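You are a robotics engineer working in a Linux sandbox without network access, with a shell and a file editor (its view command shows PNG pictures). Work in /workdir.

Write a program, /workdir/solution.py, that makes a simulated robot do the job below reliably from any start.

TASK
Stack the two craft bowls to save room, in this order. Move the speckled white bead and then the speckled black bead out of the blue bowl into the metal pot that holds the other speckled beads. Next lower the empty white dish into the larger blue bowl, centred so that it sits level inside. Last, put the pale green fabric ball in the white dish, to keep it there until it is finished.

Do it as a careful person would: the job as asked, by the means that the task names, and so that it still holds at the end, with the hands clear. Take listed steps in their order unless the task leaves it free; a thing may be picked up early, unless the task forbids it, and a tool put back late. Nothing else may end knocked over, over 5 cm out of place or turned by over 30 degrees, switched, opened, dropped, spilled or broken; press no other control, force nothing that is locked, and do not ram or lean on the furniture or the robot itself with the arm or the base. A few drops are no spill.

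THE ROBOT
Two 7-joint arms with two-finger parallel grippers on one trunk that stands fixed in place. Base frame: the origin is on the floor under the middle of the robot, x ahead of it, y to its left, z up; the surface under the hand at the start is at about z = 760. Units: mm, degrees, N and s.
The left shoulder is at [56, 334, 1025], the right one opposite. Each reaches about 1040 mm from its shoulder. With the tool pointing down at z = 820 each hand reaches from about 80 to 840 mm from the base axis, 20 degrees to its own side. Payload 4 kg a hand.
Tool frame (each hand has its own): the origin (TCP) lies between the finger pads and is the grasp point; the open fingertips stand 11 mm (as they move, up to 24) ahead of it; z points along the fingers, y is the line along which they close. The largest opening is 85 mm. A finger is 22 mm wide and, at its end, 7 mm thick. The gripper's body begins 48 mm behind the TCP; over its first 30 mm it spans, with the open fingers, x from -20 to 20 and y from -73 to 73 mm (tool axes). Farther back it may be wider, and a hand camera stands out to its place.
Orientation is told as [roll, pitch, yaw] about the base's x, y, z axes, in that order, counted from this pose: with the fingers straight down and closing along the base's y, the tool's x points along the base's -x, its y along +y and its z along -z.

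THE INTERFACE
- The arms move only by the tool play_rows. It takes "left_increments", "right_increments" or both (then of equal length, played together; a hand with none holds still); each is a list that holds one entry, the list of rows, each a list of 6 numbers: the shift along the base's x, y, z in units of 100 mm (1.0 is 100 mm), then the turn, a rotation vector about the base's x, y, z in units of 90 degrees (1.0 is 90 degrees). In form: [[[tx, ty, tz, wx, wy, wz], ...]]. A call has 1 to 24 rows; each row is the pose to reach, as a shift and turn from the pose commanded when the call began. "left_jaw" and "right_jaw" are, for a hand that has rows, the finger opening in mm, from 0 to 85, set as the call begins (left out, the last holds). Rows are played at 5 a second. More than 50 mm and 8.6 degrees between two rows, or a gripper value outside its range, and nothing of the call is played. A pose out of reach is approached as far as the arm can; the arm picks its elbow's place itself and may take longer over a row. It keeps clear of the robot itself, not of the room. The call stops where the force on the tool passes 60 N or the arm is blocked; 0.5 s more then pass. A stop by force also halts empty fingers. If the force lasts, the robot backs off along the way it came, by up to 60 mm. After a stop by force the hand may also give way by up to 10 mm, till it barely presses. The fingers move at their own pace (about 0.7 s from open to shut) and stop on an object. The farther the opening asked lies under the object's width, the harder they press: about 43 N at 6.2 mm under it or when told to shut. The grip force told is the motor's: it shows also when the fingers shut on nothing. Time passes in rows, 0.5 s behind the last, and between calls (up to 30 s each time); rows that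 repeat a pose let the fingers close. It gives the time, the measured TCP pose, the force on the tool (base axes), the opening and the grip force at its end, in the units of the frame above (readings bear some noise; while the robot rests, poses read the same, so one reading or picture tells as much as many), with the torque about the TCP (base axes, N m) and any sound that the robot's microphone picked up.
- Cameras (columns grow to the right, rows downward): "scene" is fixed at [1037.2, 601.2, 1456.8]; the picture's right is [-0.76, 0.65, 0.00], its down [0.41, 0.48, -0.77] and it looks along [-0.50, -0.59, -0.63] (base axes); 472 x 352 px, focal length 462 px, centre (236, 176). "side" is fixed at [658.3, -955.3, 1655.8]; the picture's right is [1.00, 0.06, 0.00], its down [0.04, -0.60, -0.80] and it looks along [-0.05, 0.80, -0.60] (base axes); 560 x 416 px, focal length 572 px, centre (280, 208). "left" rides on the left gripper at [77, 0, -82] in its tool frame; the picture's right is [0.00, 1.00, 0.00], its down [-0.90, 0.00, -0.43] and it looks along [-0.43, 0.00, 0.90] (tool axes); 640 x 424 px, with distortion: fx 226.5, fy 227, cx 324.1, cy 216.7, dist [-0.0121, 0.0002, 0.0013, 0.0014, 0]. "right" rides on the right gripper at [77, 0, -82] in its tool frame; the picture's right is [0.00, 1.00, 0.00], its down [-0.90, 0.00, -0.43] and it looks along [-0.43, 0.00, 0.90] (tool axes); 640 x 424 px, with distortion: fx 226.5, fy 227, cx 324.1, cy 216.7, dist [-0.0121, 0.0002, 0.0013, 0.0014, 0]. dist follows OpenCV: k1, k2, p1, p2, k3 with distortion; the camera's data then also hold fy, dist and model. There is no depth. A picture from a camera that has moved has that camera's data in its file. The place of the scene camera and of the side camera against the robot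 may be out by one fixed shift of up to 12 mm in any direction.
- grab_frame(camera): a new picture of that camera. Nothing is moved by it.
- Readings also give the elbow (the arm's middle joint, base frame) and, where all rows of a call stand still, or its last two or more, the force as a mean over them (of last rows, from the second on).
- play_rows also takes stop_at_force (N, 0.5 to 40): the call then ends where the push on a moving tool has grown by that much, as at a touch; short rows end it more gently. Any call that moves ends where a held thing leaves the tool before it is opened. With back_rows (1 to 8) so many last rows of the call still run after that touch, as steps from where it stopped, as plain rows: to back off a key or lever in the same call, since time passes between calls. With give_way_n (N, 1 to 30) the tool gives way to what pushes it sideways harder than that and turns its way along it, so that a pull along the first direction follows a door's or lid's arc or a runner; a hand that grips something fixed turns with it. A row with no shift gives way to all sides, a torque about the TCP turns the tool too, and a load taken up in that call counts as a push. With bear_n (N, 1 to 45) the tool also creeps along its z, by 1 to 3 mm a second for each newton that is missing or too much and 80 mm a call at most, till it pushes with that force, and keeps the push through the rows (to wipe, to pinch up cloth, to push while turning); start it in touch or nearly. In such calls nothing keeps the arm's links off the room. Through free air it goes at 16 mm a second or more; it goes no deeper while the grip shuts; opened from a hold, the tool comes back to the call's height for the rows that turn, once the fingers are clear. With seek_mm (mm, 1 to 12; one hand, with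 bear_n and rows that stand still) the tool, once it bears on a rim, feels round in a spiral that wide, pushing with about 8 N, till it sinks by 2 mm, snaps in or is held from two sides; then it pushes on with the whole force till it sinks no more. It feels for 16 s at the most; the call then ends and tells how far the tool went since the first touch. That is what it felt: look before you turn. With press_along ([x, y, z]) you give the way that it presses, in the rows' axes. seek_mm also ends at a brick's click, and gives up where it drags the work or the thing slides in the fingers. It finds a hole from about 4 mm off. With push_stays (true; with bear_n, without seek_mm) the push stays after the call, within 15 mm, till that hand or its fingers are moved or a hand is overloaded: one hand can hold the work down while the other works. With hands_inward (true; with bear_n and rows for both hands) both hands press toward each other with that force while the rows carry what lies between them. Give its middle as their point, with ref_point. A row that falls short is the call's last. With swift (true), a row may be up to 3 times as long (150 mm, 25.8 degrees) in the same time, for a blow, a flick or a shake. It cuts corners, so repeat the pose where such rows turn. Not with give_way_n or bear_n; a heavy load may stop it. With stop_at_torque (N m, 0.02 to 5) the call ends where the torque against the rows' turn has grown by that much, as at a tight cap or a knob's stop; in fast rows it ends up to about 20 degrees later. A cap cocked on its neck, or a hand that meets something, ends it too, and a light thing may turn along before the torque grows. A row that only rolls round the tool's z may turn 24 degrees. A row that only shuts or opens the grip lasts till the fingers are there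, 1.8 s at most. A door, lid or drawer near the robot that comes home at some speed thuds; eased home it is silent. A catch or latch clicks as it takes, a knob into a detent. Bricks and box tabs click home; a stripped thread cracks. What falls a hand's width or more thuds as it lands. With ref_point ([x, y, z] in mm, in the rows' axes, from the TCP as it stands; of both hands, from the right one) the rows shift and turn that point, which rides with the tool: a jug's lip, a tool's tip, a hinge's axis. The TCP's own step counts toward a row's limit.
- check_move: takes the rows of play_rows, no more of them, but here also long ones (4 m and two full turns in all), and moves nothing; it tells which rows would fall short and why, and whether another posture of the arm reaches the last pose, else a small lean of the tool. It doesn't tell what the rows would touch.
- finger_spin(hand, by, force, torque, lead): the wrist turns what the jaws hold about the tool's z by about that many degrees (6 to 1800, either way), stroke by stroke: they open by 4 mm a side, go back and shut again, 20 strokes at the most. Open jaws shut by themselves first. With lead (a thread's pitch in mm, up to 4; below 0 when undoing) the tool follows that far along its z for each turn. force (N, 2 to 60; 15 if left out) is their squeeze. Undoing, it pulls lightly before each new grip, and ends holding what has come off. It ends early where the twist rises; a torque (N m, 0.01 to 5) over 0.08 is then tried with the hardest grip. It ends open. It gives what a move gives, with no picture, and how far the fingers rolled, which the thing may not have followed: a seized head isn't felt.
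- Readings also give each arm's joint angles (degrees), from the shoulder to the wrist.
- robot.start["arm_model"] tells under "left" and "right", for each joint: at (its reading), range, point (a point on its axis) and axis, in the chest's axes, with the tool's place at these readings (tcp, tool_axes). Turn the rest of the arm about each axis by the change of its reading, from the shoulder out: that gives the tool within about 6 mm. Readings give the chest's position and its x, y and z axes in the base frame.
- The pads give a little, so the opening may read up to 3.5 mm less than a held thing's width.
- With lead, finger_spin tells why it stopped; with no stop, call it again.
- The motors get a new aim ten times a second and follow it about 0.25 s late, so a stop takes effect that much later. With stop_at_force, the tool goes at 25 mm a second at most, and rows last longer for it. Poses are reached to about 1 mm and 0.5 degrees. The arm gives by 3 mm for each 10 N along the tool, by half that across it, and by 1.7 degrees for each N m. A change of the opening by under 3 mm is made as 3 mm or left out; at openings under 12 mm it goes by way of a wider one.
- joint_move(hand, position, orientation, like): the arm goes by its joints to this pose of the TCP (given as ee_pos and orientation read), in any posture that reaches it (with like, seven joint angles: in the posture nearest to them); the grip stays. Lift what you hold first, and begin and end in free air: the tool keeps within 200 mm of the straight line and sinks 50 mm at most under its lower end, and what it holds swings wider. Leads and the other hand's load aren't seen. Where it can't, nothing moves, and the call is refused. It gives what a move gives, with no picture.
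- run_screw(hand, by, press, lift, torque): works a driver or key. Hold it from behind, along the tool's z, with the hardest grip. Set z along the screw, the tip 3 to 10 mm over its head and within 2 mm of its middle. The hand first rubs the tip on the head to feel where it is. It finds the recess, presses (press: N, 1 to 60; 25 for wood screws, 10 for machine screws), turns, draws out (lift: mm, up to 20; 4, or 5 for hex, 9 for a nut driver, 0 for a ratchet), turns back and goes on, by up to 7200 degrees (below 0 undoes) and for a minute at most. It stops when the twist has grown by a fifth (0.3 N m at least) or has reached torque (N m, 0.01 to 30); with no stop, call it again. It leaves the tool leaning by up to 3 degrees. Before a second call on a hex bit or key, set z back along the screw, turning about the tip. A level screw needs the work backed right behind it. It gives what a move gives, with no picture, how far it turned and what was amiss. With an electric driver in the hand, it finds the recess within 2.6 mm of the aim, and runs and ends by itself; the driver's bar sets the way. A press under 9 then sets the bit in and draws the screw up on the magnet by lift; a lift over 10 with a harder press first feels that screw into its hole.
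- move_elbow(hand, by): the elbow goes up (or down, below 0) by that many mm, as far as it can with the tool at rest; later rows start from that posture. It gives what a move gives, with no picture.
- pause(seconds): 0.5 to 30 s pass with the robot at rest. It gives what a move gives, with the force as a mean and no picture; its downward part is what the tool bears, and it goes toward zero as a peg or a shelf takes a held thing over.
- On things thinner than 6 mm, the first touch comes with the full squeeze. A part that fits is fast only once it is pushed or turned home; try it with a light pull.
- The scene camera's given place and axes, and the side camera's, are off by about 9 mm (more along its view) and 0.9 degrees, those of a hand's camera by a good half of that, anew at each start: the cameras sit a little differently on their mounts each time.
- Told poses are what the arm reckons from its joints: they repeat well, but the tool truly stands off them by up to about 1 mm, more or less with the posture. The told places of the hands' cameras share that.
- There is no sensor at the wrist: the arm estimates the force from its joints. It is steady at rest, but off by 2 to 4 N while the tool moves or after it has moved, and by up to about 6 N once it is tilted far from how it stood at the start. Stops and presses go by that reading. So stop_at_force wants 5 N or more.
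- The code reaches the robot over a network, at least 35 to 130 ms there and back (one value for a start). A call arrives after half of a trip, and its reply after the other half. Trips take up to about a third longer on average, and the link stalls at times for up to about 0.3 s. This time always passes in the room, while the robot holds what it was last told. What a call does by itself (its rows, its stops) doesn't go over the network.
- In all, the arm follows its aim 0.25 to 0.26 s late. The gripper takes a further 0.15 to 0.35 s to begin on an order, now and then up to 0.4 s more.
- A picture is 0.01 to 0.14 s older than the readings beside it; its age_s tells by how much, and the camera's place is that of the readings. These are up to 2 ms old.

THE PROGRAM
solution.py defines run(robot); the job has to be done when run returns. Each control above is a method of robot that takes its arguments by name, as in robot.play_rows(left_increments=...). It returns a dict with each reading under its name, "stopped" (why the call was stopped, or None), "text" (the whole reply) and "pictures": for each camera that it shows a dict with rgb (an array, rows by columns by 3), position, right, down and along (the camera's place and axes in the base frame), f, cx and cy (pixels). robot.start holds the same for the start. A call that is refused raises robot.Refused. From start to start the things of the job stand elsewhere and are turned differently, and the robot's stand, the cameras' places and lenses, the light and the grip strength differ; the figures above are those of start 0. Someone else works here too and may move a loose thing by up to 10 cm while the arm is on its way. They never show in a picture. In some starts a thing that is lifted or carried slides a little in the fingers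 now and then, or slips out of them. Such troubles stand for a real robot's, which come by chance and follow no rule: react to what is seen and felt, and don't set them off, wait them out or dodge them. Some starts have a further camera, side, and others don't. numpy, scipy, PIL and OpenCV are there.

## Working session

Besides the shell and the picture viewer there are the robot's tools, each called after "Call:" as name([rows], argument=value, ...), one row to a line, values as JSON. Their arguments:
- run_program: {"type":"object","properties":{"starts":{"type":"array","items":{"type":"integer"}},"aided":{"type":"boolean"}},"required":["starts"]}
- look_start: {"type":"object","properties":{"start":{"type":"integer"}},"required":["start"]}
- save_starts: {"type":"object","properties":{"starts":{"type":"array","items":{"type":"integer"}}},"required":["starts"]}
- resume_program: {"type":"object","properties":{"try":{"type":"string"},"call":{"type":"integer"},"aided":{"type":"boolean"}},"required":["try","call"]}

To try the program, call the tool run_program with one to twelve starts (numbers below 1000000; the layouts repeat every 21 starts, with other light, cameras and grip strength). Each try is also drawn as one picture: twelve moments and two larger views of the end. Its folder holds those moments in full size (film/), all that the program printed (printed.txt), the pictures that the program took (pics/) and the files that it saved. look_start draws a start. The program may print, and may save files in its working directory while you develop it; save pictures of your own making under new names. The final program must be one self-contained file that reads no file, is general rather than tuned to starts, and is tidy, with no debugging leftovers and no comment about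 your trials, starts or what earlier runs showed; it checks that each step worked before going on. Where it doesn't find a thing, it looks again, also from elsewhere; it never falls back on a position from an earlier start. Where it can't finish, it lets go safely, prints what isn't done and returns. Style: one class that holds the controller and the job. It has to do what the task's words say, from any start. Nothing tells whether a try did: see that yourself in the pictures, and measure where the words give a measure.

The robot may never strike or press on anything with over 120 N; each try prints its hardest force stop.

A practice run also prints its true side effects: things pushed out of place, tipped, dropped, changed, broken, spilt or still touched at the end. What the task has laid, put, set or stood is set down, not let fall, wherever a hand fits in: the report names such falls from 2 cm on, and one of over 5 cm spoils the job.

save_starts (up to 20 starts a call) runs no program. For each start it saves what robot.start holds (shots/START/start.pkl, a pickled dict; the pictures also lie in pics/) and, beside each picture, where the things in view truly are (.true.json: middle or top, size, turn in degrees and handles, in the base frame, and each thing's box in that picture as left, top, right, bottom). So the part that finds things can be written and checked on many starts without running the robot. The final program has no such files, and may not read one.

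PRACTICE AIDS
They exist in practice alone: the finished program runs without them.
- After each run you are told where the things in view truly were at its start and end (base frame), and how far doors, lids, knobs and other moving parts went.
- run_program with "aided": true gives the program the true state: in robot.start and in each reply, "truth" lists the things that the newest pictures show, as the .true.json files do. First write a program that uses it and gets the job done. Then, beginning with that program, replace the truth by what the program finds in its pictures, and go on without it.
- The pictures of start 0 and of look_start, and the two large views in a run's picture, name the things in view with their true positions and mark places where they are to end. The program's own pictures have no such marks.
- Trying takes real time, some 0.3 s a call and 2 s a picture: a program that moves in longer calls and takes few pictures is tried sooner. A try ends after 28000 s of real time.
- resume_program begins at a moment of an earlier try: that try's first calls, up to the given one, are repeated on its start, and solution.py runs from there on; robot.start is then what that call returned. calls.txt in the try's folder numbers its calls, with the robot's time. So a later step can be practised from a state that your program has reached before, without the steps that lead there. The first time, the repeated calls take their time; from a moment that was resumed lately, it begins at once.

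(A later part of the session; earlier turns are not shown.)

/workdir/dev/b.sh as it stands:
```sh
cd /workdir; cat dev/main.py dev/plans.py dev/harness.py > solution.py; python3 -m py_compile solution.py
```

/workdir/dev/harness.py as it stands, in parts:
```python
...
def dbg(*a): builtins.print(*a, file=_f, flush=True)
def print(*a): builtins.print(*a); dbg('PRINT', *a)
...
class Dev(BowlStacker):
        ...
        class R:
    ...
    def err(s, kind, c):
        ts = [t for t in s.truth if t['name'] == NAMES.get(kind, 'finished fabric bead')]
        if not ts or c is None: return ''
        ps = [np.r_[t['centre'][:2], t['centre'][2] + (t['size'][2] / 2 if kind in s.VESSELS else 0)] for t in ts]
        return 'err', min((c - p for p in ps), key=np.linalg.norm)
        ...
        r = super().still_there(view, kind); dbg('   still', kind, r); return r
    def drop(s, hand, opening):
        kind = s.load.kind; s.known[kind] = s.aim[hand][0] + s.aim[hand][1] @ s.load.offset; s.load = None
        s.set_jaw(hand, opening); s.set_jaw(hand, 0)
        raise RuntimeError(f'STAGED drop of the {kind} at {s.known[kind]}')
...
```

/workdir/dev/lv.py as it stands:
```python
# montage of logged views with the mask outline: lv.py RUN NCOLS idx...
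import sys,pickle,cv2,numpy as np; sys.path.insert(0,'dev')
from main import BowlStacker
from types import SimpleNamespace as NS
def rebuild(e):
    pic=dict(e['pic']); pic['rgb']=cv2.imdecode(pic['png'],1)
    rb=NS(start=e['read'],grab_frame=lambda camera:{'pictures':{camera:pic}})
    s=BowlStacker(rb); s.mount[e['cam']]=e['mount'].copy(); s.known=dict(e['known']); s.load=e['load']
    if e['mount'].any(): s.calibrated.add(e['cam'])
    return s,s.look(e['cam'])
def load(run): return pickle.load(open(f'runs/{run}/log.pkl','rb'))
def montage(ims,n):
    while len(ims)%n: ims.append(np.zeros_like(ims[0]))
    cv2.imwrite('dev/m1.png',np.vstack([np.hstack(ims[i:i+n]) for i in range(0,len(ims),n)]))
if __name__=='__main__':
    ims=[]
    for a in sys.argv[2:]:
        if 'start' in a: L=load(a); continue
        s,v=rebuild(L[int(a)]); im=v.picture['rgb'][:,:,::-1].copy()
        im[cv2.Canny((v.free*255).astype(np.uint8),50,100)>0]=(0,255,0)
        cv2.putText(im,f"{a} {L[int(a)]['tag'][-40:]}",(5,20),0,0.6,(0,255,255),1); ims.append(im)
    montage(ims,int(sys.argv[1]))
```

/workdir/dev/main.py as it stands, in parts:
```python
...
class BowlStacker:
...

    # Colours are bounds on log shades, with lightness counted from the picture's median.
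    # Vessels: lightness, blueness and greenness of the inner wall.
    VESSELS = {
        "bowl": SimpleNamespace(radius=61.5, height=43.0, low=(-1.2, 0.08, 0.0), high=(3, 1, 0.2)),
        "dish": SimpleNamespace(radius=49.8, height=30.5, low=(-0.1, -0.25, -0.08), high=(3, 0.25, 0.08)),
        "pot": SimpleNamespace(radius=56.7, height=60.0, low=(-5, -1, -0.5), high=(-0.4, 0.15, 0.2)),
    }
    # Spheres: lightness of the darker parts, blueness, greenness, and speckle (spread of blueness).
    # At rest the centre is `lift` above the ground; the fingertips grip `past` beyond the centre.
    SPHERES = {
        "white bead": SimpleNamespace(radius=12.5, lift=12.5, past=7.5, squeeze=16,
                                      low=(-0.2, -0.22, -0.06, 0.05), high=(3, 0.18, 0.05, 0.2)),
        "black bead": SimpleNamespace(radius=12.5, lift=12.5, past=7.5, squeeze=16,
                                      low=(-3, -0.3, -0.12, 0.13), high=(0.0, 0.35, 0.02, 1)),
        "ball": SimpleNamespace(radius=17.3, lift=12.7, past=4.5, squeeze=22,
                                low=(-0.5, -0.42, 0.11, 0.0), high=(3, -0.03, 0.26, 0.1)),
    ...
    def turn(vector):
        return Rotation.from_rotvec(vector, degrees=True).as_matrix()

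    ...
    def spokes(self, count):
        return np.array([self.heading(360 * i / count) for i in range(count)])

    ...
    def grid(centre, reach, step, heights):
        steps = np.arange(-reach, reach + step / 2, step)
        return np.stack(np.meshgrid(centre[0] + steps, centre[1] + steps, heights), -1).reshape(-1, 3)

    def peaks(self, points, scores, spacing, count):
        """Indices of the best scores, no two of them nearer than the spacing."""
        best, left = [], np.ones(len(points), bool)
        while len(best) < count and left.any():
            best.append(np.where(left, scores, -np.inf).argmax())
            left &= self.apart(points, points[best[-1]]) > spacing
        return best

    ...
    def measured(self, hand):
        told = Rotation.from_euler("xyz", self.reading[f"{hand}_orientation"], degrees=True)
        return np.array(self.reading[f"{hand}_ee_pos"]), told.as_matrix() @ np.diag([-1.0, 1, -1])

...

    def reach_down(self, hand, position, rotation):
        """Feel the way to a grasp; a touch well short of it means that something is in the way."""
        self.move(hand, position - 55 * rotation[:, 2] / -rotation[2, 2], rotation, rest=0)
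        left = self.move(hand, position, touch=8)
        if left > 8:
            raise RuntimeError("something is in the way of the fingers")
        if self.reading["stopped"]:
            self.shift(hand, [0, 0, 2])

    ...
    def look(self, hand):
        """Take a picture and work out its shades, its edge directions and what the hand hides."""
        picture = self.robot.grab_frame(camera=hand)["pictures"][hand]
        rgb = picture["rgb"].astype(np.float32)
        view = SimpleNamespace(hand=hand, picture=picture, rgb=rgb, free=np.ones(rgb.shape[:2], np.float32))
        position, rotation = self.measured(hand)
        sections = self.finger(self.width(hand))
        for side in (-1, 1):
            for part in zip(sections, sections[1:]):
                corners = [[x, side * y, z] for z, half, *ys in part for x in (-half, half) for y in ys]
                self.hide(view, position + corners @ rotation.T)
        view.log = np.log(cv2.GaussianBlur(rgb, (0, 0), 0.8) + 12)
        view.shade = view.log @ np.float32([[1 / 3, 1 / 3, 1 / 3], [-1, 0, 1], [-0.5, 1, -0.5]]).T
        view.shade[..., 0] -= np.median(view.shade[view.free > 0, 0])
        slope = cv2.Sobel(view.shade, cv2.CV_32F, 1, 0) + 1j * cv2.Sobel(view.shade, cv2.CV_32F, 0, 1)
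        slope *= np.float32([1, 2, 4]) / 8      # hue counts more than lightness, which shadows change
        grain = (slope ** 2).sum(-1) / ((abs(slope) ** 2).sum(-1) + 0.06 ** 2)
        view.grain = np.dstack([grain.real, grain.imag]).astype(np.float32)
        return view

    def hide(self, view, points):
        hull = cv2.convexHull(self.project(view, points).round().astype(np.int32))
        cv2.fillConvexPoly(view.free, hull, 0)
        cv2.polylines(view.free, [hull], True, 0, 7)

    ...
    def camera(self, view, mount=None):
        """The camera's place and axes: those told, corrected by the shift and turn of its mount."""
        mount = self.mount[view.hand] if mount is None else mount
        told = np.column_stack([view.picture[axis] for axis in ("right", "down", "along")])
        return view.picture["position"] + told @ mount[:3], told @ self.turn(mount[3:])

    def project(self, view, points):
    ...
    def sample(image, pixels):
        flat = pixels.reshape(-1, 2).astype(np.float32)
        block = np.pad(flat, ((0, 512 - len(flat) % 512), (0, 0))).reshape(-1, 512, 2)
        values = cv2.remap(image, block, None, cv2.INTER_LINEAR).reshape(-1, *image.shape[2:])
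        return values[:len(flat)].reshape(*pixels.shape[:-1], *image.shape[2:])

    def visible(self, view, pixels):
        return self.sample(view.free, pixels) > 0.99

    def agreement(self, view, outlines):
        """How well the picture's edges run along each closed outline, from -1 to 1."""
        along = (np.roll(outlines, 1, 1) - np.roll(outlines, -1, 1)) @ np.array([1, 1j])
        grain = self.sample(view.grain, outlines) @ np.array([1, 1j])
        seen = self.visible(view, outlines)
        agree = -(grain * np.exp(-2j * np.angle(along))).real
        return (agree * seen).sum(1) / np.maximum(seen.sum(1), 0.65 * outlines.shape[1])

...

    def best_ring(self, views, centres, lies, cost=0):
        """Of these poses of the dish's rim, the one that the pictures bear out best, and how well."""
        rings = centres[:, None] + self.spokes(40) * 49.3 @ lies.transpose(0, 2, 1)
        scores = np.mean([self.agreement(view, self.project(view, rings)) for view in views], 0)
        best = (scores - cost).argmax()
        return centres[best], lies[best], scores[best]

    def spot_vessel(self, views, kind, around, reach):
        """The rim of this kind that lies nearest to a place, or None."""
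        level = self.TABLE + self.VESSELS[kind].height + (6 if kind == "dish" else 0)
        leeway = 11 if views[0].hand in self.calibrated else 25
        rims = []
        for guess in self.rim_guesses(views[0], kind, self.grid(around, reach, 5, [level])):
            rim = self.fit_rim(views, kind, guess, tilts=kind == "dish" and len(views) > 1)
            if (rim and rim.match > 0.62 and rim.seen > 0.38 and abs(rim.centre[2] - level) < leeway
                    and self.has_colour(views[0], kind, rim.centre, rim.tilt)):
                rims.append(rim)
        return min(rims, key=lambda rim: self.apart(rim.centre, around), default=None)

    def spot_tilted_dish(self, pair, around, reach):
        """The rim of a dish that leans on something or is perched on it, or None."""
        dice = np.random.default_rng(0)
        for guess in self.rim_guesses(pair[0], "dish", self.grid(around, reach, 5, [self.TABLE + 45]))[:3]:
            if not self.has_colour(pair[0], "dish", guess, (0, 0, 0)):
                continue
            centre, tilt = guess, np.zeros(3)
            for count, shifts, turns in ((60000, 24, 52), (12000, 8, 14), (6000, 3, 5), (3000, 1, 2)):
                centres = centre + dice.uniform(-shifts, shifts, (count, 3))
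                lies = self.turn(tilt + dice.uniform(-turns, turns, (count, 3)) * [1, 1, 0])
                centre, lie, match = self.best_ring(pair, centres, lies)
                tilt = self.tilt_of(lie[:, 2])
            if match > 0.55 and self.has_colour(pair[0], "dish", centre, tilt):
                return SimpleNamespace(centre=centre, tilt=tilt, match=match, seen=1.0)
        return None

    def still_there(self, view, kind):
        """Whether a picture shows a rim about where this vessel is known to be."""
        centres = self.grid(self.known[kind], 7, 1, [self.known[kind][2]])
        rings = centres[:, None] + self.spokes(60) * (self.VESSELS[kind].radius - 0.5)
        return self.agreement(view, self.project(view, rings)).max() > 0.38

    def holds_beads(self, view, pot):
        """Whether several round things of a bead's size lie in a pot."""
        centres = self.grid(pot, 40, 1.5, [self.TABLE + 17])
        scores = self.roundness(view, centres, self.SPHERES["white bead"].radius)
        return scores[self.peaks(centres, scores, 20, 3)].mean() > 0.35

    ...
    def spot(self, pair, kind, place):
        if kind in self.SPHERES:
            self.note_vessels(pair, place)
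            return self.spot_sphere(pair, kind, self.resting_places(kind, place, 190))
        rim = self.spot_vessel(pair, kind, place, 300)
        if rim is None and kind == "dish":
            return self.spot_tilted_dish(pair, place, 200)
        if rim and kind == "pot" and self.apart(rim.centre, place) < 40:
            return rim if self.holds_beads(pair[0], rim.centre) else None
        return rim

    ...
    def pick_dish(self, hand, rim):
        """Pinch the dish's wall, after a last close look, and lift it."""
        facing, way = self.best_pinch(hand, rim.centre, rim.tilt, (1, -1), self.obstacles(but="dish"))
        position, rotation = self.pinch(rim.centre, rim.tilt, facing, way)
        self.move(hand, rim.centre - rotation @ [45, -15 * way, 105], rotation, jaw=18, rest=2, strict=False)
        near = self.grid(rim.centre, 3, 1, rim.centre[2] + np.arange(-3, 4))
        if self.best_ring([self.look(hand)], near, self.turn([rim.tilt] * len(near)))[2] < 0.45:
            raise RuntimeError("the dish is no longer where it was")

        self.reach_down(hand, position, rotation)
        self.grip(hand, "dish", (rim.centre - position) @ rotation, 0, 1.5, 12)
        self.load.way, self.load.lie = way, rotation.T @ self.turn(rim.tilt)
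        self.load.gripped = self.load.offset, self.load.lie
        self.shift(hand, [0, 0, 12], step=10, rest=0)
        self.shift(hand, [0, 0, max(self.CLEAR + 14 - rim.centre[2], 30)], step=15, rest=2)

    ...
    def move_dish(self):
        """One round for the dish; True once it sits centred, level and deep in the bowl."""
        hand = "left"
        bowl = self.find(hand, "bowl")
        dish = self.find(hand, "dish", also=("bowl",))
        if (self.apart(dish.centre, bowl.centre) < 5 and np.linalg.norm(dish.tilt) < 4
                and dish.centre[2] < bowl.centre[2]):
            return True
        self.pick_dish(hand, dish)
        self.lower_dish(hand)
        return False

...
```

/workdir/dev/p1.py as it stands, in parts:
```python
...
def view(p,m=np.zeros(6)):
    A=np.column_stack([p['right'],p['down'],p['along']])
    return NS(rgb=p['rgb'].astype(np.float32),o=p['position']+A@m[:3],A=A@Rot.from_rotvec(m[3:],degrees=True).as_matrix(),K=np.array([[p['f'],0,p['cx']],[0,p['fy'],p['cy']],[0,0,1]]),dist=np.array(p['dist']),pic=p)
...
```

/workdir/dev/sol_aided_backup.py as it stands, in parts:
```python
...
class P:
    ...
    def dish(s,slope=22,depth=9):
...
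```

View /workdir/dev/m1.png

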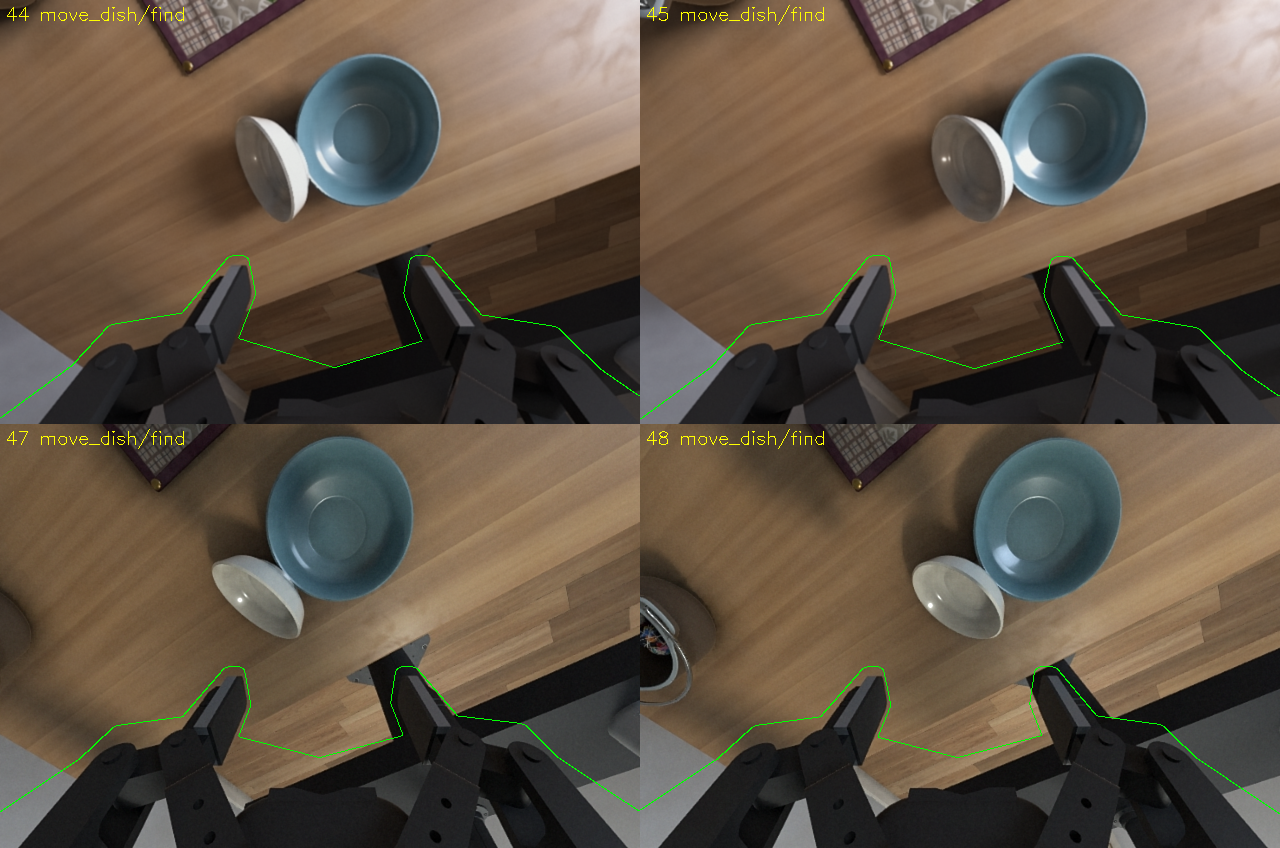

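```bash
cd /workdir && python3 - <<'E'
p='dev/main.py'; s=open(p).read()
def rep(a,b,n=1):
    global s
    assert s.count(a)==n,(s.count(a),a)
    s=s.replace(a,b)
def between(a,b,new):
    global s
    i=s.index(a); j=s.index(b,i); s=s[:i]+new+s[j:]
between('    def best_ring(','    def spot_vessel(','''    def ring_scores(self, views, kind, centres, lies=np.eye(3)):
        """How well the pictures bear out a rim at each of these centres and attitudes."""
        ring = self.spokes(40) * (self.VESSELS[kind].radius - 0.5)
        rings = centres[:, None] + ring @ np.swapaxes(lies, -1, -2)
        return np.mean([self.agreement(view, self.project(view, rings)) for view in views], 0)

''')
between('    def spot_tilted_dish(','    def holds_beads(','''    def white_patches(self, view, centres):
        """The centres at which something of the dish's size is whiter than what surrounds it."""
        white = -abs(view.shade[..., 1] + 0.05) - np.maximum(-view.shade[..., 0] - 0.3, 0)
        inner, outer = (self.sample(white, self.project(view, centres[:, None] + self.spokes(16) * radius))
                        for radius in (20, 62))
        scores = inner.mean(1) - np.quantile(outer, 0.75, axis=1)
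        scores *= self.visible(view, self.project(view, centres))
        return [centres[i] for i in self.peaks(centres, scores, 40, 3) if scores[i] > 0.08]

    def spot_tilted_dish(self, pair, around, reach):
        """The rim of a dish that leans on something or is perched on it, or None."""
        dice = np.random.default_rng(0)
        for guess in self.white_patches(pair[0], self.grid(around, reach, 5, [self.TABLE + 35])):
            poses = dice.uniform(-1, 1, (40000, 5)) * [24, 24, 30, 60, 60]      # shift, gap to the table, tilt
            for spread in (4, 2, 1, 0.5, 0):
                tilts = np.c_[poses[:, 3:], np.zeros(len(poses))]
                slant = np.radians(np.linalg.norm(tilts, axis=1))
                resting = (self.DISH_WALL @ [np.sin(slant), np.cos(slant)]).max(0)
                centres = np.c_[guess[:2] + poses[:, :2], self.TABLE + resting + np.maximum(poses[:, 2], 0)]
                scores = self.ring_scores(pair, "dish", centres, self.turn(tilts))
                best = np.argsort(-scores)[:60]
                poses = np.repeat(poses[best], 60, 0) + dice.normal(0, spread, (3600, 5)) * [1, 1, 1, 2, 2]
            if scores[best[0]] > 0.62:
                return SimpleNamespace(centre=centres[best[0]], tilt=tilts[best[0]], match=scores[best[0]])
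        return None

    def still_there(self, view, kind, tilt=(0, 0, 0), leeway=7, least=0.38):
        """Whether a picture shows a rim about where this vessel is known to be."""
        centres = self.grid(self.known[kind], leeway, 1, self.known[kind][2] + np.array([-2, 0, 2]))
        return self.ring_scores([view], kind, centres, self.turn(tilt)).max() > least

''')
rep('''        near = self.grid(rim.centre, 3, 1, rim.centre[2] + np.arange(-3, 4))
        if self.best_ring([self.look(hand)], near, self.turn([rim.tilt] * len(near)))[2] < 0.45:
''','''        if not self.still_there(self.look(hand), "dish", rim.tilt, leeway=3, least=0.5):
''')
between('''        centre, lie, match = self.best_ring(
''','''        return view

    def carry_dish''','''        centres, lies = position + offsets @ rotation.T, rotation @ swings @ lie
        scores = self.ring_scores([view], "dish", centres, lies)
        best = (scores - abs(changes) @ [0.006, 0.004, 0.012]).argmax()
        if scores[best] < 0.33:
            raise RuntimeError("the dish does not hang as it was gripped")
        self.load.offset, self.load.lie = offsets[best], swings[best] @ lie
        body = np.concatenate([self.spokes(24) * (radius + 1.5) - [0, 0, depth] for radius, depth in self.DISH_WALL])
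        self.hide(view, centres[best] + body @ lies[best].T)
''')
rep('''    # Spheres: lightness''','''    DISH_WALL = np.array([[49.8, 0], [45, 15], [35, 26], [25, 30.5]])   # radius, and depth under the rim
    # Spheres: lightness''')
rep('np.linalg.norm(dish.tilt) < 4','np.linalg.norm(dish.tilt) < 6')
open(p,'w').write(s)
p='dev/harness.py'; s=open(p).read()
between('    def best_ring(','    def reach_down(','''    def ring_scores(s, views, kind, c, *a):
        r = super().ring_scores(views, kind, c, *a)
        if traceback.extract_stack()[-2].name != 'spot_tilted_dish': dbg('   ring', kind, c[r.argmax()], f'm{r.max():.2f}', *s.err(kind, c[r.argmax()]))
        return r
    def spot_tilted_dish(s, *a):
        r = super().spot_tilted_dish(*a); dbg('   tilted', *((r.centre, r.tilt, f'm{r.match:.2f}') if r else ('NONE',))); return r
''')
between('    def still_there(','    def drop(','')
open(p,'w').write(s)
E
cat > dev/t15.py <<'E'
import sys,glob,numpy as np,time; sys.path.insert(0,'dev')
from lv import *
np.set_printoptions(precision=0,suppress=True,linewidth=200)
for run in sys.argv[1:]:
    L=load(run); i=0; n=0
    while i<len(L)-1:
        e=L[i]
        if e['tag']=='move_dish/find' and L[i+1]['tag']==e['tag']:
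            T=[t for t in e['truth'] if t['name']=='sorting dish']
            s,a=rebuild(e); s,b=rebuild(L[i+1]); P,R=s.measured('left'); place=P+R@[50,-28,135]
            if not T or T[0]['tilt']>10:
                t=time.time(); r=s.spot_tilted_dish([a,b],place,200)
                print(run,i,place[:2],(T[0]['centre'],T[0]['tilt']) if T else None,'->',(r.centre,r.tilt,round(r.match,2)) if r else None,len(s.white_patches(a,s.grid(place,200,5,[795]))),round(time.time()-t,1))
            i+=1
        i+=1
E
python3 dev/t15.py 014_start2104 014_start2105 014_start2106 | sed 's/array//g;s/np.float64//g'
```

```text
014_start2104 45 [602.  -6.] ([560.0, 40.0, 793.0], 46) -> (([558.,  52., 803.]), ([-45.,  -9.,   0.]), (0.78)) 3 1.1
014_start2104 47 [600.  49.] ([560.0, 40.0, 793.0], 46) -> (([558.,  51., 803.]), ([-45.,  -9.,   0.]), (0.82)) 3 0.9
014_start2104 49 [585.  95.] ([560.0, 40.0, 793.0], 46) -> (([558.,  50., 808.]), ([-45.,  -9.,   0.]), (0.84)) 3 1.1
014_start2105 42 [649.  46.] ([632.0, 85.0, 795.0], 51) -> (([635.,  96., 804.]), ([-50.,  11.,   0.]), (0.77)) 3 1.0
014_start2105 44 [665. 107.] ([632.0, 85.0, 795.0], 51) -> (([635.,  96., 804.]), ([-50.,  11.,   0.]), (0.83)) 3 1.7
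014_start2105 46 [649.  46.] ([632.0, 85.0, 795.0], 51) -> (([635.,  96., 804.]), ([-49.,  11.,   0.]), (0.78)) 3 1.3
014_start2105 48 [752.  92.] ([632.0, 85.0, 795.0], 51) -> (([634.,  97., 805.]), ([-50.,  11.,   0.]), (0.85)) 3 1.1
014_start2105 50 [579.  88.] ([632.0, 85.0, 795.0], 51) -> (([635.,  95., 804.]), ([-49.,  11.,   0.]), (0.82)) 3 1.7
014_start2105 52 [918.  93.] ([632.0, 85.0, 795.0], 51) -> (([961., 107., 807.]), ([-69.,  -0.,   0.]), (0.67)) 3 1.5
014_start2105 54 [732. 376.] ([632.0, 85.0, 795.0], 51) -> None 0 0.1
014_start2105 56 [552. 375.] ([632.0, 85.0, 795.0], 51) -> (([361., 279., 836.]), ([ -0., -38.,   0.]), (0.96)) 3 1.6
014_start2105 58 [901. 376.] ([632.0, 85.0, 795.0], 51) -> (([831., 163., 828.]), ([ 51., -12.,   0.]), (0.67)) 3 1.5
014_start2105 60 [ 765. -156.] ([632.0, 85.0, 795.0], 51) -> (([793.,  49., 822.]), ([-38.,  -1.,   0.]), (0.66)) 3 1.3
014_start2105 62 [ 591. -162.] ([632.0, 85.0, 795.0], 51) -> (([603., -39., 819.]), ([ 74., -37.,   0.]), (0.65)) 3 0.8
014_start2105 64 [665. 106.] ([632.0, 85.0, 795.0], 51) -> (([635.,  96., 804.]), ([-50.,  12.,   0.]), (0.85)) 3 1.5
014_start2105 66 [649.  45.] ([632.0, 85.0, 795.0], 51) -> (([635.,  97., 804.]), ([-50.,  11.,   0.]), (0.8)) 3 1.4
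014_start2105 68 [746.  93.] ([632.0, 85.0, 795.0], 51) -> (([635.,  97., 805.]), ([-51.,  10.,   0.]), (0.85)) 3 1.5
014_start2105 70 [579.  87.] ([632.0, 85.0, 795.0], 51) -> (([635.,  96., 804.]), ([-50.,  11.,   0.]), (0.83)) 3 1.7
014_start2105 72 [895. 101.] ([632.0, 85.0, 795.0], 51) -> (([759.,  59., 809.]), ([  1., -77.,   0.]), (0.76)) 3 1.4
014_start2105 74 [731. 376.] ([632.0, 85.0, 795.0], 51) -> None 0 0.1
014_start2105 76 [551. 376.] ([632.0, 85.0, 795.0], 51) -> (([326., 274., 835.]), ([ -0., -43.,   0.]), (0.96)) 3 2.6
014_start2105 78 [884. 375.] ([632.0, 85.0, 795.0], 51) -> (([955., 544., 812.]), ([-54.,  -1.,   0.]), (0.67)) 3 1.5
014_start2105 80 [ 750. -144.] ([632.0, 85.0, 795.0], 51) -> (([795.,  86., 803.]), ([-45.,  -0.,   0.]), (0.79)) 3 1.5
014_start2105 82 [ 589. -159.] ([632.0, 85.0, 795.0], 51) -> (([777.,  63., 821.]), ([-43.,  -3.,   0.]), (0.81)) 3 1.5
014_start2106 42 [594.  98.] ([554.0, 138.0, 793.0], 47) -> (([550., 151., 803.]), ([-45.,  -9.,   0.]), (0.75)) 2 1.7
014_start2106 44 [576. 171.] ([554.0, 138.0, 793.0], 47) -> (([550., 150., 803.]), ([-46.,  -9.,   0.]), (0.82)) 3 1.6
```

```bash
cd /workdir && python3 - <<'E'
p='dev/main.py'; s=open(p).read()
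def rep(a,b,n=1):
    global s
    assert s.count(a)==n,(s.count(a),a)
    s=s.replace(a,b)
def between(a,b,new):
    global s
    i=s.index(a); j=s.index(b,i); s=s[:i]+new+s[j:]
between('    def white_patches(','    def still_there(','''    def whiteness(self, view, points):
        """0 for white, even in shade; below that for what is coloured or dark."""
        shade = self.sample(view.shade, self.project(view, points))
        return -abs(shade[..., 1] + 0.05) - 2 * abs(shade[..., 2]) - np.maximum(-shade[..., 0] - 0.3, 0)

    def white_patches(self, view, centres):
        """The centres at which something of the dish's size is whiter than what surrounds it."""
        inner, outer = (self.whiteness(view, centres[:, None] + self.spokes(16) * radius) for radius in (20, 62))
        scores = (inner.mean(1) - np.quantile(outer, 0.75, axis=1)) * self.visible(view, self.project(view, centres))
        return [centres[i] for i in self.peaks(centres, scores, 40, 3) if scores[i] > 0.08]

    def spot_tilted_dish(self, pair, around, reach):
        """The rim of a dish that leans on something or is perched on it, or None."""
        dice, eye = np.random.default_rng(0), self.camera(pair[0])[0]
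        for guess in self.white_patches(pair[0], self.grid(around, reach, 5, [self.TABLE + 35])):
            poses = dice.uniform(-1, 1, (40000, 5)) * [24, 24, 30, 60, 60]      # shift, gap to the table, tilt
            for spread in (4, 2, 1, 0.5, 0):
                tilts = np.c_[poses[:, 3:], np.zeros(len(poses))]
                lies, slant = self.turn(tilts), np.radians(np.linalg.norm(tilts, axis=1))
                resting = (self.DISH_WALL @ [np.sin(slant), np.cos(slant)]).max(0)
                centres = np.c_[guess[:2] + poses[:, :2], self.TABLE + resting + np.maximum(poses[:, 2], 0)]
                open_to_view = lies[..., 2] @ (eye - guess) > 0.35 * np.linalg.norm(eye - guess)
                scores = self.ring_scores(pair, "dish", centres, lies) * open_to_view
                order = np.argsort(-scores)
                poses = np.repeat(poses[order[:60]], 60, 0) + dice.normal(0, spread, (3600, 5)) * [1, 1, 1, 2, 2]
            best = order[0]
            inside = centres[best] + self.spokes(24) @ lies[best].T * 38
            if scores[best] > 0.65 and np.median(self.whiteness(pair[0], inside)) > -0.35:
                return SimpleNamespace(centre=centres[best], tilt=tilts[best], match=scores[best])
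        return None

''')
rep("self.spot_tilted_dish(pair, place, 200)","self.spot_tilted_dish(pair, place, 140)")
open(p,'w').write(s)
p='dev/t15.py'; s=open(p).read()
rep("place,200)","place,140)")
rep(",len(s.white_patches(a,s.grid(place,200,5,[795]))),round(time.time()-t,1))",",r and round(np.median(s.whiteness(a,r.centre+s.spokes(24)@s.turn(r.tilt).T*38)),2))")
open(p,'w').write(s)
E
python3 dev/t15.py 014_start2104 014_start2105 014_start2106 | sed 's/array//g;s/np.float[0-9]*//g;s/014_start//'
```

```text
2104 45 [602.  -6.] ([560.0, 40.0, 793.0], 46) -> None None
2104 47 [600.  49.] ([560.0, 40.0, 793.0], 46) -> (([558.,  51., 803.]), ([-45.,  -9.,   0.]), (0.82)) -0.13
2104 49 [585.  95.] ([560.0, 40.0, 793.0], 46) -> (([557.,  50., 807.]), ([-45., -10.,   0.]), (0.85)) -0.13
2105 42 [649.  46.] ([632.0, 85.0, 795.0], 51) -> None None
2105 44 [665. 107.] ([632.0, 85.0, 795.0], 51) -> (([635.,  96., 805.]), ([-50.,  12.,   0.]), (0.83)) -0.15
2105 46 [649.  46.] ([632.0, 85.0, 795.0], 51) -> None None
2105 48 [752.  92.] ([632.0, 85.0, 795.0], 51) -> (([635.,  97., 805.]), ([-51.,  11.,   0.]), (0.85)) -0.14
2105 50 [579.  88.] ([632.0, 85.0, 795.0], 51) -> None None
2105 52 [918.  93.] ([632.0, 85.0, 795.0], 51) -> None None
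2105 54 [732. 376.] ([632.0, 85.0, 795.0], 51) -> None None
2105 56 [552. 375.] ([632.0, 85.0, 795.0], 51) -> None None
2105 58 [901. 376.] ([632.0, 85.0, 795.0], 51) -> None None
2105 60 [ 765. -156.] ([632.0, 85.0, 795.0], 51) -> None None
2105 62 [ 591. -162.] ([632.0, 85.0, 795.0], 51) -> None None
2105 64 [665. 106.] ([632.0, 85.0, 795.0], 51) -> (([635.,  96., 805.]), ([-50.,  12.,   0.]), (0.85)) -0.16
2105 66 [649.  45.] ([632.0, 85.0, 795.0], 51) -> (([633.,  90., 802.]), ([-38.,   9.,   0.]), (0.67)) -0.07
2105 68 [746.  93.] ([632.0, 85.0, 795.0], 51) -> (([635.,  97., 805.]), ([-51.,  10.,   0.]), (0.85)) -0.15
2105 70 [579.  87.] ([632.0, 85.0, 795.0], 51) -> (([635.,  96., 804.]), ([-49.,  12.,   0.]), (0.83)) -0.13
2105 72 [895. 101.] ([632.0, 85.0, 795.0], 51) -> None None
2105 74 [731. 376.] ([632.0, 85.0, 795.0], 51) -> None None
2105 76 [551. 376.] ([632.0, 85.0, 795.0], 51) -> None None
2105 78 [884. 375.] ([632.0, 85.0, 795.0], 51) -> None None
2105 80 [ 750. -144.] ([632.0, 85.0, 795.0], 51) -> None None
2105 82 [ 589. -159.] ([632.0, 85.0, 795.0], 51) -> None None
2106 42 [594.  98.] ([554.0, 138.0, 793.0], 47) -> None None
2106 44 [576. 171.] ([554.0, 138.0, 793.0], 47) -> (([550., 150., 803.]), ([-46.,  -9.,   0.]), (0.82)) -0.02
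```

```bash
cd /workdir && sed -i 's/> 0.35 \* np.linalg.norm(eye - guess)/> 0.18 * np.linalg.norm(eye - guess)/; s/if scores\[best\] > 0.65 and np.median(self.whiteness(pair\[0\], inside)) > -0.35/if scores[best] > 0.68 and np.median(self.whiteness(pair[0], inside)) > -0.32/' dev/main.py && python3 dev/t15.py 014_start2104 014_start2105 014_start2106 | sed 's/array//g;s/np.float[0-9]*//g;s/014_start//' | cut -d' ' -f1,2,3,4,5,6,9- | grep -v "None None"
cat > dev/plans.py <<'E'


PLANS = {2200+i: dict(dish=d, noball=1) for i, d in enumerate([
  [(62, 70), (55, 0), (66, 180), (47, 90)],
  [(58, 130), (70, 30), (60, -90), (45, 60)],
  [(50, 45), (75, 90), (64, -45), (44, 120)],
  [(56, 100), (68, 150), (60, -135), (46, 0)]])}
E
sh dev/b.sh
```

```text
2104 45 [602.  -6.] ([560.0, 46) -> (([558.,  52., 803.]), ([-45.,  -9.,   0.]), (0.78)) -0.13
2104 47 [600.  49.] ([560.0, 46) -> (([558.,  51., 803.]), ([-46.,  -9.,   0.]), (0.82)) -0.13
2104 49 [585.  95.] ([560.0, 46) -> (([557.,  50., 807.]), ([-45., -10.,   0.]), (0.85)) -0.13
2105 42 [649.  46.] ([632.0, 51) -> (([635.,  97., 804.]), ([-49.,  10.,   0.]), (0.76)) -0.15
2105 44 [665. 107.] ([632.0, 85.0, -> (([635.,  96., 805.]), ([-50.,  12.,   0.]), (0.83)) -0.15
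2105 46 [649.  46.] ([632.0, 51) -> (([635.,  96., 804.]), ([-49.,  11.,   0.]), (0.77)) -0.15
2105 48 [752.  92.] ([632.0, 51) -> (([634.,  97., 805.]), ([-50.,  11.,   0.]), (0.85)) -0.14
2105 50 [579.  88.] ([632.0, 51) -> (([633.,  97., 805.]), ([-51.,  10.,   0.]), (0.82)) -0.15
2105 64 [665. 106.] ([632.0, 85.0, -> (([635.,  96., 805.]), ([-50.,  12.,   0.]), (0.85)) -0.16
2105 66 [649.  45.] ([632.0, 51) -> (([635.,  96., 804.]), ([-50.,  11.,   0.]), (0.8)) -0.14
2105 68 [746.  93.] ([632.0, 51) -> (([635.,  97., 805.]), ([-51.,  10.,   0.]), (0.85)) -0.15
2105 70 [579.  87.] ([632.0, 51) -> (([635.,  96., 804.]), ([-50.,  11.,   0.]), (0.83)) -0.13
2106 42 [594.  98.] ([554.0, 47) -> (([550., 151., 803.]), ([-45.,  -9.,   0.]), (0.75)) -0.03
2106 44 [576. 171.] ([554.0, 138.0, -> (([550., 150., 803.]), ([-46.,  -9.,   0.]), (0.82)) -0.02
```

Call:
run_program(starts=[2200,2201,2202,2203], aided=true)

```text
start 2200: the program ran to its end; ended at 276 s after 195 calls; force stops 0; side effects: none; picture: runs/015_start2200/film.png
truly, at the start (base frame, mm): finished fabric bead middle [520.0, -32.0, 780.0], turned -90.0 degrees; pot of finished beads middle [706.0, 181.0, 790.0], turned 145.0 degrees; finished fabric bead middle [520.0, -68.0, 780.0], turned -90.0 degrees; sorting dish middle [491.0, 106.0, 776.0], turned -173.0 degrees; scrap bowl middle [520.0, -50.0, 782.0], turned -90.0 degrees; fabric ball middle [805.0, -270.0, 781.0], turned -90.0 degrees; bail of the pot of finished beads middle [664.0, 210.0, 822.0], turned to -0.0 degrees (shut 0.0, open 165.0); finished fabric bead middle [679.0, 188.0, 777.0], turned 45.0 degrees; finished fabric bead middle [686.0, 161.0, 777.0], turned 45.0 degrees; stray fabric scrap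 middle [784.0, -309.0, 766.0], its own corners [[778.0, -295.0, 766.0], [777.0, -317.0, 766.0], [789.0, -318.0, 766.0], [790.0, -307.0, 766.0]], 100% lying open; finished fabric bead middle [699.0, 208.0, 777.0], turned 45.0 degrees; finished fabric bead middle [706.0, 181.0, 777.0], turned 45.0 degrees; finished fabric bead middle [714.0, 153.0, 777.0], turned 45.0 degrees; finished fabric bead middle [726.0, 201.0, 777.0], turned 45.0 degrees; frosted craft mat middle [834.0, -200.0, 765.0], turned -90.0 degrees; finished fabric bead middle [734.0, 174.0, 777.0], turned 45.0 degrees
truly, at the end (base frame, mm): finished fabric bead middle [695.0, 193.0, 795.0], turned -24.0 degrees; pot of finished beads middle [706.0, 181.0, 790.0], turned 145.0 degrees; finished fabric bead middle [718.0, 169.0, 795.0], turned -106.0 degrees; sorting dish middle [517.0, -60.0, 783.0], turned 133.0 degrees; scrap bowl middle [518.0, -62.0, 782.0], turned -90.0 degrees; fabric ball middle [805.0, -270.0, 781.0], turned -90.0 degrees; bail of the pot of finished beads middle [664.0, 210.0, 822.0], turned to -0.0 degrees (shut 0.0, open 165.0); finished fabric bead middle [679.0, 188.0, 777.0], turned 45.0 degrees; finished fabric bead middle [699.0, 209.0, 777.0], turned 45.0 degrees
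truly, parts that move: bail of the pot of finished beads turns from 0 (shut) to 165 (open) degrees: -0 at the start, -0 to -0 on the way, -0 at the end; craft scale tare button slides from 0 (shut) to 2 (open) mm: -0 at the start, -0 to -0 on the way, -0 at the end
Trying again: STAGED drop of the dish at [541.8   6.4 871. ].
Trying again: the dish slipped out of the fingers.
Trying again: STAGED drop of the dish at [574.7 -61.3 871. ].
Trying again: STAGED drop of the dish at [448. -60. 871.].
Trying again: STAGED drop of the dish at [514.4 -13.8 871. ].
The job is done.

start 2201: the program ran to its end; ended at 282 s after 196 calls; force stops 0; side effects: sorting dish was dropped, not set down; picture: runs/015_start2201/film.png
truly, at the start (base frame, mm): finished fabric bead middle [570.0, -32.0, 780.0], turned -90.0 degrees; pot of finished beads middle [914.0, 154.0, 790.0], turned -116.0 degrees; finished fabric bead middle [570.0, -68.0, 780.0], turned -90.0 degrees; sorting dish middle [572.0, 334.0, 776.0], turned 36.0 degrees; scrap bowl middle [570.0, -50.0, 782.0], turned -90.0 degrees; fabric ball middle [855.0, -270.0, 781.0], turned -90.0 degrees
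truly, at the end (base frame, mm): finished fabric bead middle [930.0, 152.0, 795.0], turned 13.0 degrees; pot of finished beads middle [914.0, 154.0, 790.0], turned -116.0 degrees; finished fabric bead middle [903.0, 140.0, 795.0], turned -169.0 degrees; sorting dish middle [569.0, -50.0, 783.0], turned -4.0 degrees; scrap bowl middle [568.0, -50.0, 782.0], turned -93.0 degrees; fabric ball middle [855.0, -270.0, 781.0], turned -90.0 degrees
truly, parts that move: bail of the pot of finished beads turns from 0 (shut) to 165 (open) degrees: -0 at the start, -0 to -0 on the way, -0 at the end; craft scale tare button slides from 0 (shut) to 2 (open) mm: -0 at the start, -0 to -0 on the way, -0 at the end
Trying again: STAGED drop of the dish at [532.1  -6.6 871. ].
Trying again: STAGED drop of the dish at [629.4 -16.7 871. ].
Trying again: STAGED drop of the dish at [ 566.9 -111.6  871. ].
Trying again: STAGED drop of the dish at [588.9 -12.1 871. ].
The job is done.

start 2202: the program ran to its end; ended at 268 s after 183 calls; force stops 0; side effects: sorting dish was dropped, not set down; picture: runs/015_start2202/film.png
truly, at the start (base frame, mm): finished fabric bead middle [570.0, -32.0, 780.0], turned -90.0 degrees; pot of finished beads middle [828.0, 242.0, 790.0], turned 116.0 degrees; finished fabric bead middle [570.0, -68.0, 780.0], turned -90.0 degrees; sorting dish middle [593.0, 169.0, 776.0], turned -71.0 degrees; scrap bowl middle [570.0, -50.0, 782.0], turned -90.0 degrees; fabric ball middle [855.0, -270.0, 781.0], turned -90.0 degrees; bail of the pot of finished beads middle [806.0, 287.0, 822.0], turned to -0.0 degrees (shut 0.0, open 165.0); finished fabric bead middle [801.0, 234.0, 777.0], turned 16.0 degrees; finished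 fabric bead middle [808.0, 262.0, 777.0], turned 16.0 degrees
truly, at the end (base frame, mm): finished fabric bead middle [844.0, 238.0, 795.0], turned -178.0 degrees; pot of finished beads middle [828.0, 242.0, 790.0], turned 116.0 degrees; finished fabric bead middle [812.0, 246.0, 796.0], turned -169.0 degrees; sorting dish middle [569.0, -55.0, 783.0], turned -71.0 degrees; scrap bowl middle [570.0, -56.0, 782.0], turned -85.0 degrees; fabric ball middle [855.0, -270.0, 781.0], turned -90.0 degrees
truly, parts that move: bail of the pot of finished beads turns from 0 (shut) to 165 (open) degrees: -0 at the start, -0 to -0 on the way, -0 at the end; craft scale tare button slides from 0 (shut) to 2 (open) mm: -0 at the start, -0 to -0 on the way, -0 at the end
Trying again: STAGED drop of the dish at [605.1 -14.3 871. ].
Trying again: STAGED drop of the dish at [569.7  23.5 871. ].
Trying again: the left arm fell short (no stop).
Trying again: STAGED drop of the dish at [546.6 -17.3 871. ].
The job is done.

start 2203: the program ran to its end; ended at 294 s after 196 calls; force stops 0; side effects: none; picture: runs/015_start2203/film.png
truly, at the start (base frame, mm): finished fabric bead middle [570.0, 18.0, 780.0], turned -90.0 degrees; pot of finished beads middle [950.0, 258.0, 790.0], turned 94.0 degrees; finished fabric bead middle [570.0, -18.0, 780.0], turned -90.0 degrees; sorting dish middle [603.0, 313.0, 776.0], turned -111.0 degrees; scrap bowl middle [570.0, 0.0, 782.0], turned -90.0 degrees; fabric ball middle [855.0, -220.0, 781.0], turned -90.0 degrees
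truly, at the end (base frame, mm): finished fabric bead middle [965.0, 265.0, 796.0], turned 22.0 degrees; pot of finished beads middle [950.0, 258.0, 790.0], turned 95.0 degrees; finished fabric bead middle [934.0, 251.0, 795.0], turned 179.0 degrees; sorting dish middle [575.0, -1.0, 783.0], turned 27.0 degrees; scrap bowl middle [575.0, -2.0, 782.0], turned -85.0 degrees; fabric ball middle [855.0, -220.0, 781.0], turned -90.0 degrees
truly, parts that move: bail of the pot of finished beads turns from 0 (shut) to 165 (open) degrees: -0 at the start, -0 to -0 on the way, -0 at the end; craft scale tare button slides from 0 (shut) to 2 (open) mm: -0 at the start, -0 to -0 on the way, -0 at the end
Trying again: STAGED drop of the dish at [559.2  55.2 871. ].
Trying again: STAGED drop of the dish at [510.9  33.9 871. ].
Trying again: STAGED drop of the dish at [528.6 -42.7 871. ].
Trying again: STAGED drop of the dish at [618.4  -0.  871. ].
The job is done.
```

```bash
cd /workdir && for s in 2200 2201 2202 2203; do echo == $s; sed -n '/^DROP/,$p' runs/015_start$s/dbg.txt | awk '/^DROP/{printf "\n%s",$0;n=0;next} /T sort/&&n==0{printf " %s",$4 $5 $6 $7;n=1} /tilted/{printf " T%s",$NF} /reach facing/{printf " f%s",$3} /PRINT/&&!/STAGED/{printf " <%s>",$0}'; echo; done; grep -B7 "fell short" runs/015_start2202/dbg.txt | cut -c1-200
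```

```text
== 2200

DROP 62 70 ([536.0,40.0,791.0],42) Tm0.85 Tm0.88 f-2 <PRINT Trying again: the dish slipped out of the fingers.> Tm0.87 f-11
DROP 55 0 ([603.0,-93.0,789.0],33) Tm0.95 f61
DROP 66 180 ([428.0,-19.0,789.0],34) Tm0.90 f61
DROP 47 90 ([517.0,-60.0,783.0],0) <PRINT The job is done.>
== 2201

DROP 58 130 ([520.0,28.0,792.0],45) Tm0.85 Tm0.84 f32
DROP 70 30 ([658.0,-18.0,789.0],32) f43
DROP 60 -90 ([531.0,-156.0,776.0],0) f40
DROP 45 60 ([569.0,-50.0,783.0],0) <PRINT The job is done.>
== 2202

DROP 50 45 ([624.0,28.0,789.0],32) Tm0.86 Tm0.92 f-30
DROP 75 90 ([568.0,39.0,792.0],44) Tm0.83 f-2 <PRINT Trying again: the left arm fell short (no stop).> Tm0.85 f-1
DROP 44 120 ([569.0,-55.0,783.0],0) <PRINT The job is done.>
== 2203

DROP 56 100 ([542.0,88.0,792.0],46) Tm0.82 Tm0.83 f18
DROP 68 150 ([483.0,23.0,792.0],46) Tm0.85 Tm0.86 f-97
DROP 60 -135 ([491.0,-47.0,790.0],36) Tm0.93 f-61
DROP 46 0 ([575.0,-1.0,783.0],0) <PRINT The job is done.>
   209.6 mv left [570.2  20.  861.6] to [571.   19.5 862.7] w5.7 g27.1 F[1.2, -1.3, -1.9] j[ 16  47  -7  76 -20  57  -9] 
   211.3 mv left [570.5  19.7 915.4] to [571.   19.5 916.1] w5.7 g26.7 F[1.4, -0.8, -1.9] j[ 17  43  -6  72 -20  63 -12] 
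#53 211.3 move_dish/lower_dish/look_past_dish
      T sorting dish ([567.0, 38.0, 858.0], 43)
      T scrap bowl ([569.0, -56.0, 782.0], 0)
   ring dish [568.1  48.9 867.7] m0.73 err [ 1.1 10.9 -5.8]
   214.2 mv left [ 584.4 -134.   885.9] to [ 587.  -146.5  884.8] w5.7 g26.9 F[-0.1, -0.1, 1.2] j[ 50  76  10   3   9 104 -17] 
PRINT Trying again: the left arm fell short (no stop).
```

```bash
cd /workdir && cat > dev/plans.py <<'E'


PLANS = {
 2303: {'white bead': [('bowl', (110, 70)), ('pot', (-80, -40)), ('bowl', (200, 0))], 'black bead': [('bowl', (55, 25)), ('pot', (-55, -10))], 'potmoved': [(60, 70)],
        'bowlmoved': [(-50, 60)], 'ball': [('bowl', (200, -150)), ('bowl', (110, -80)), ('bowl', (52, -30))], 'dishmoved': [(70, -60)]},
 2304: {'black bead': [('bowl', (130, 60)), ('dish', (10, 10)), ('bowl', (230, 60))], 'white bead': [('pot', (-62, -20)), ('bowl', (30, 10))], 'potmoved': [(-90, 20), (0, -95)],
        'bowlmoved': [(70, -60)], 'ball': [('bowl', (270, -260)), ('bowl', (70, -40)), ('bowl', (42, -20))], 'dishmoved': [(-30, 90)]},
 2305: {'white bead': [('dish', (-30, 10)), ('dish', (60, 0)), ('pot', (-45, -20))], 'black bead': [('pot', (-90, 0)), ('bowl', (70, 40)), ('pot', (-30, -25))],
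        'bowlmoved': [(90, 30)], 'ball': [('bowl', (330, -170)), ('bowl', (150, -110)), ('bowl', (60, -10))]},
}
E
sh dev/b.sh
```

```text
(no output)
```

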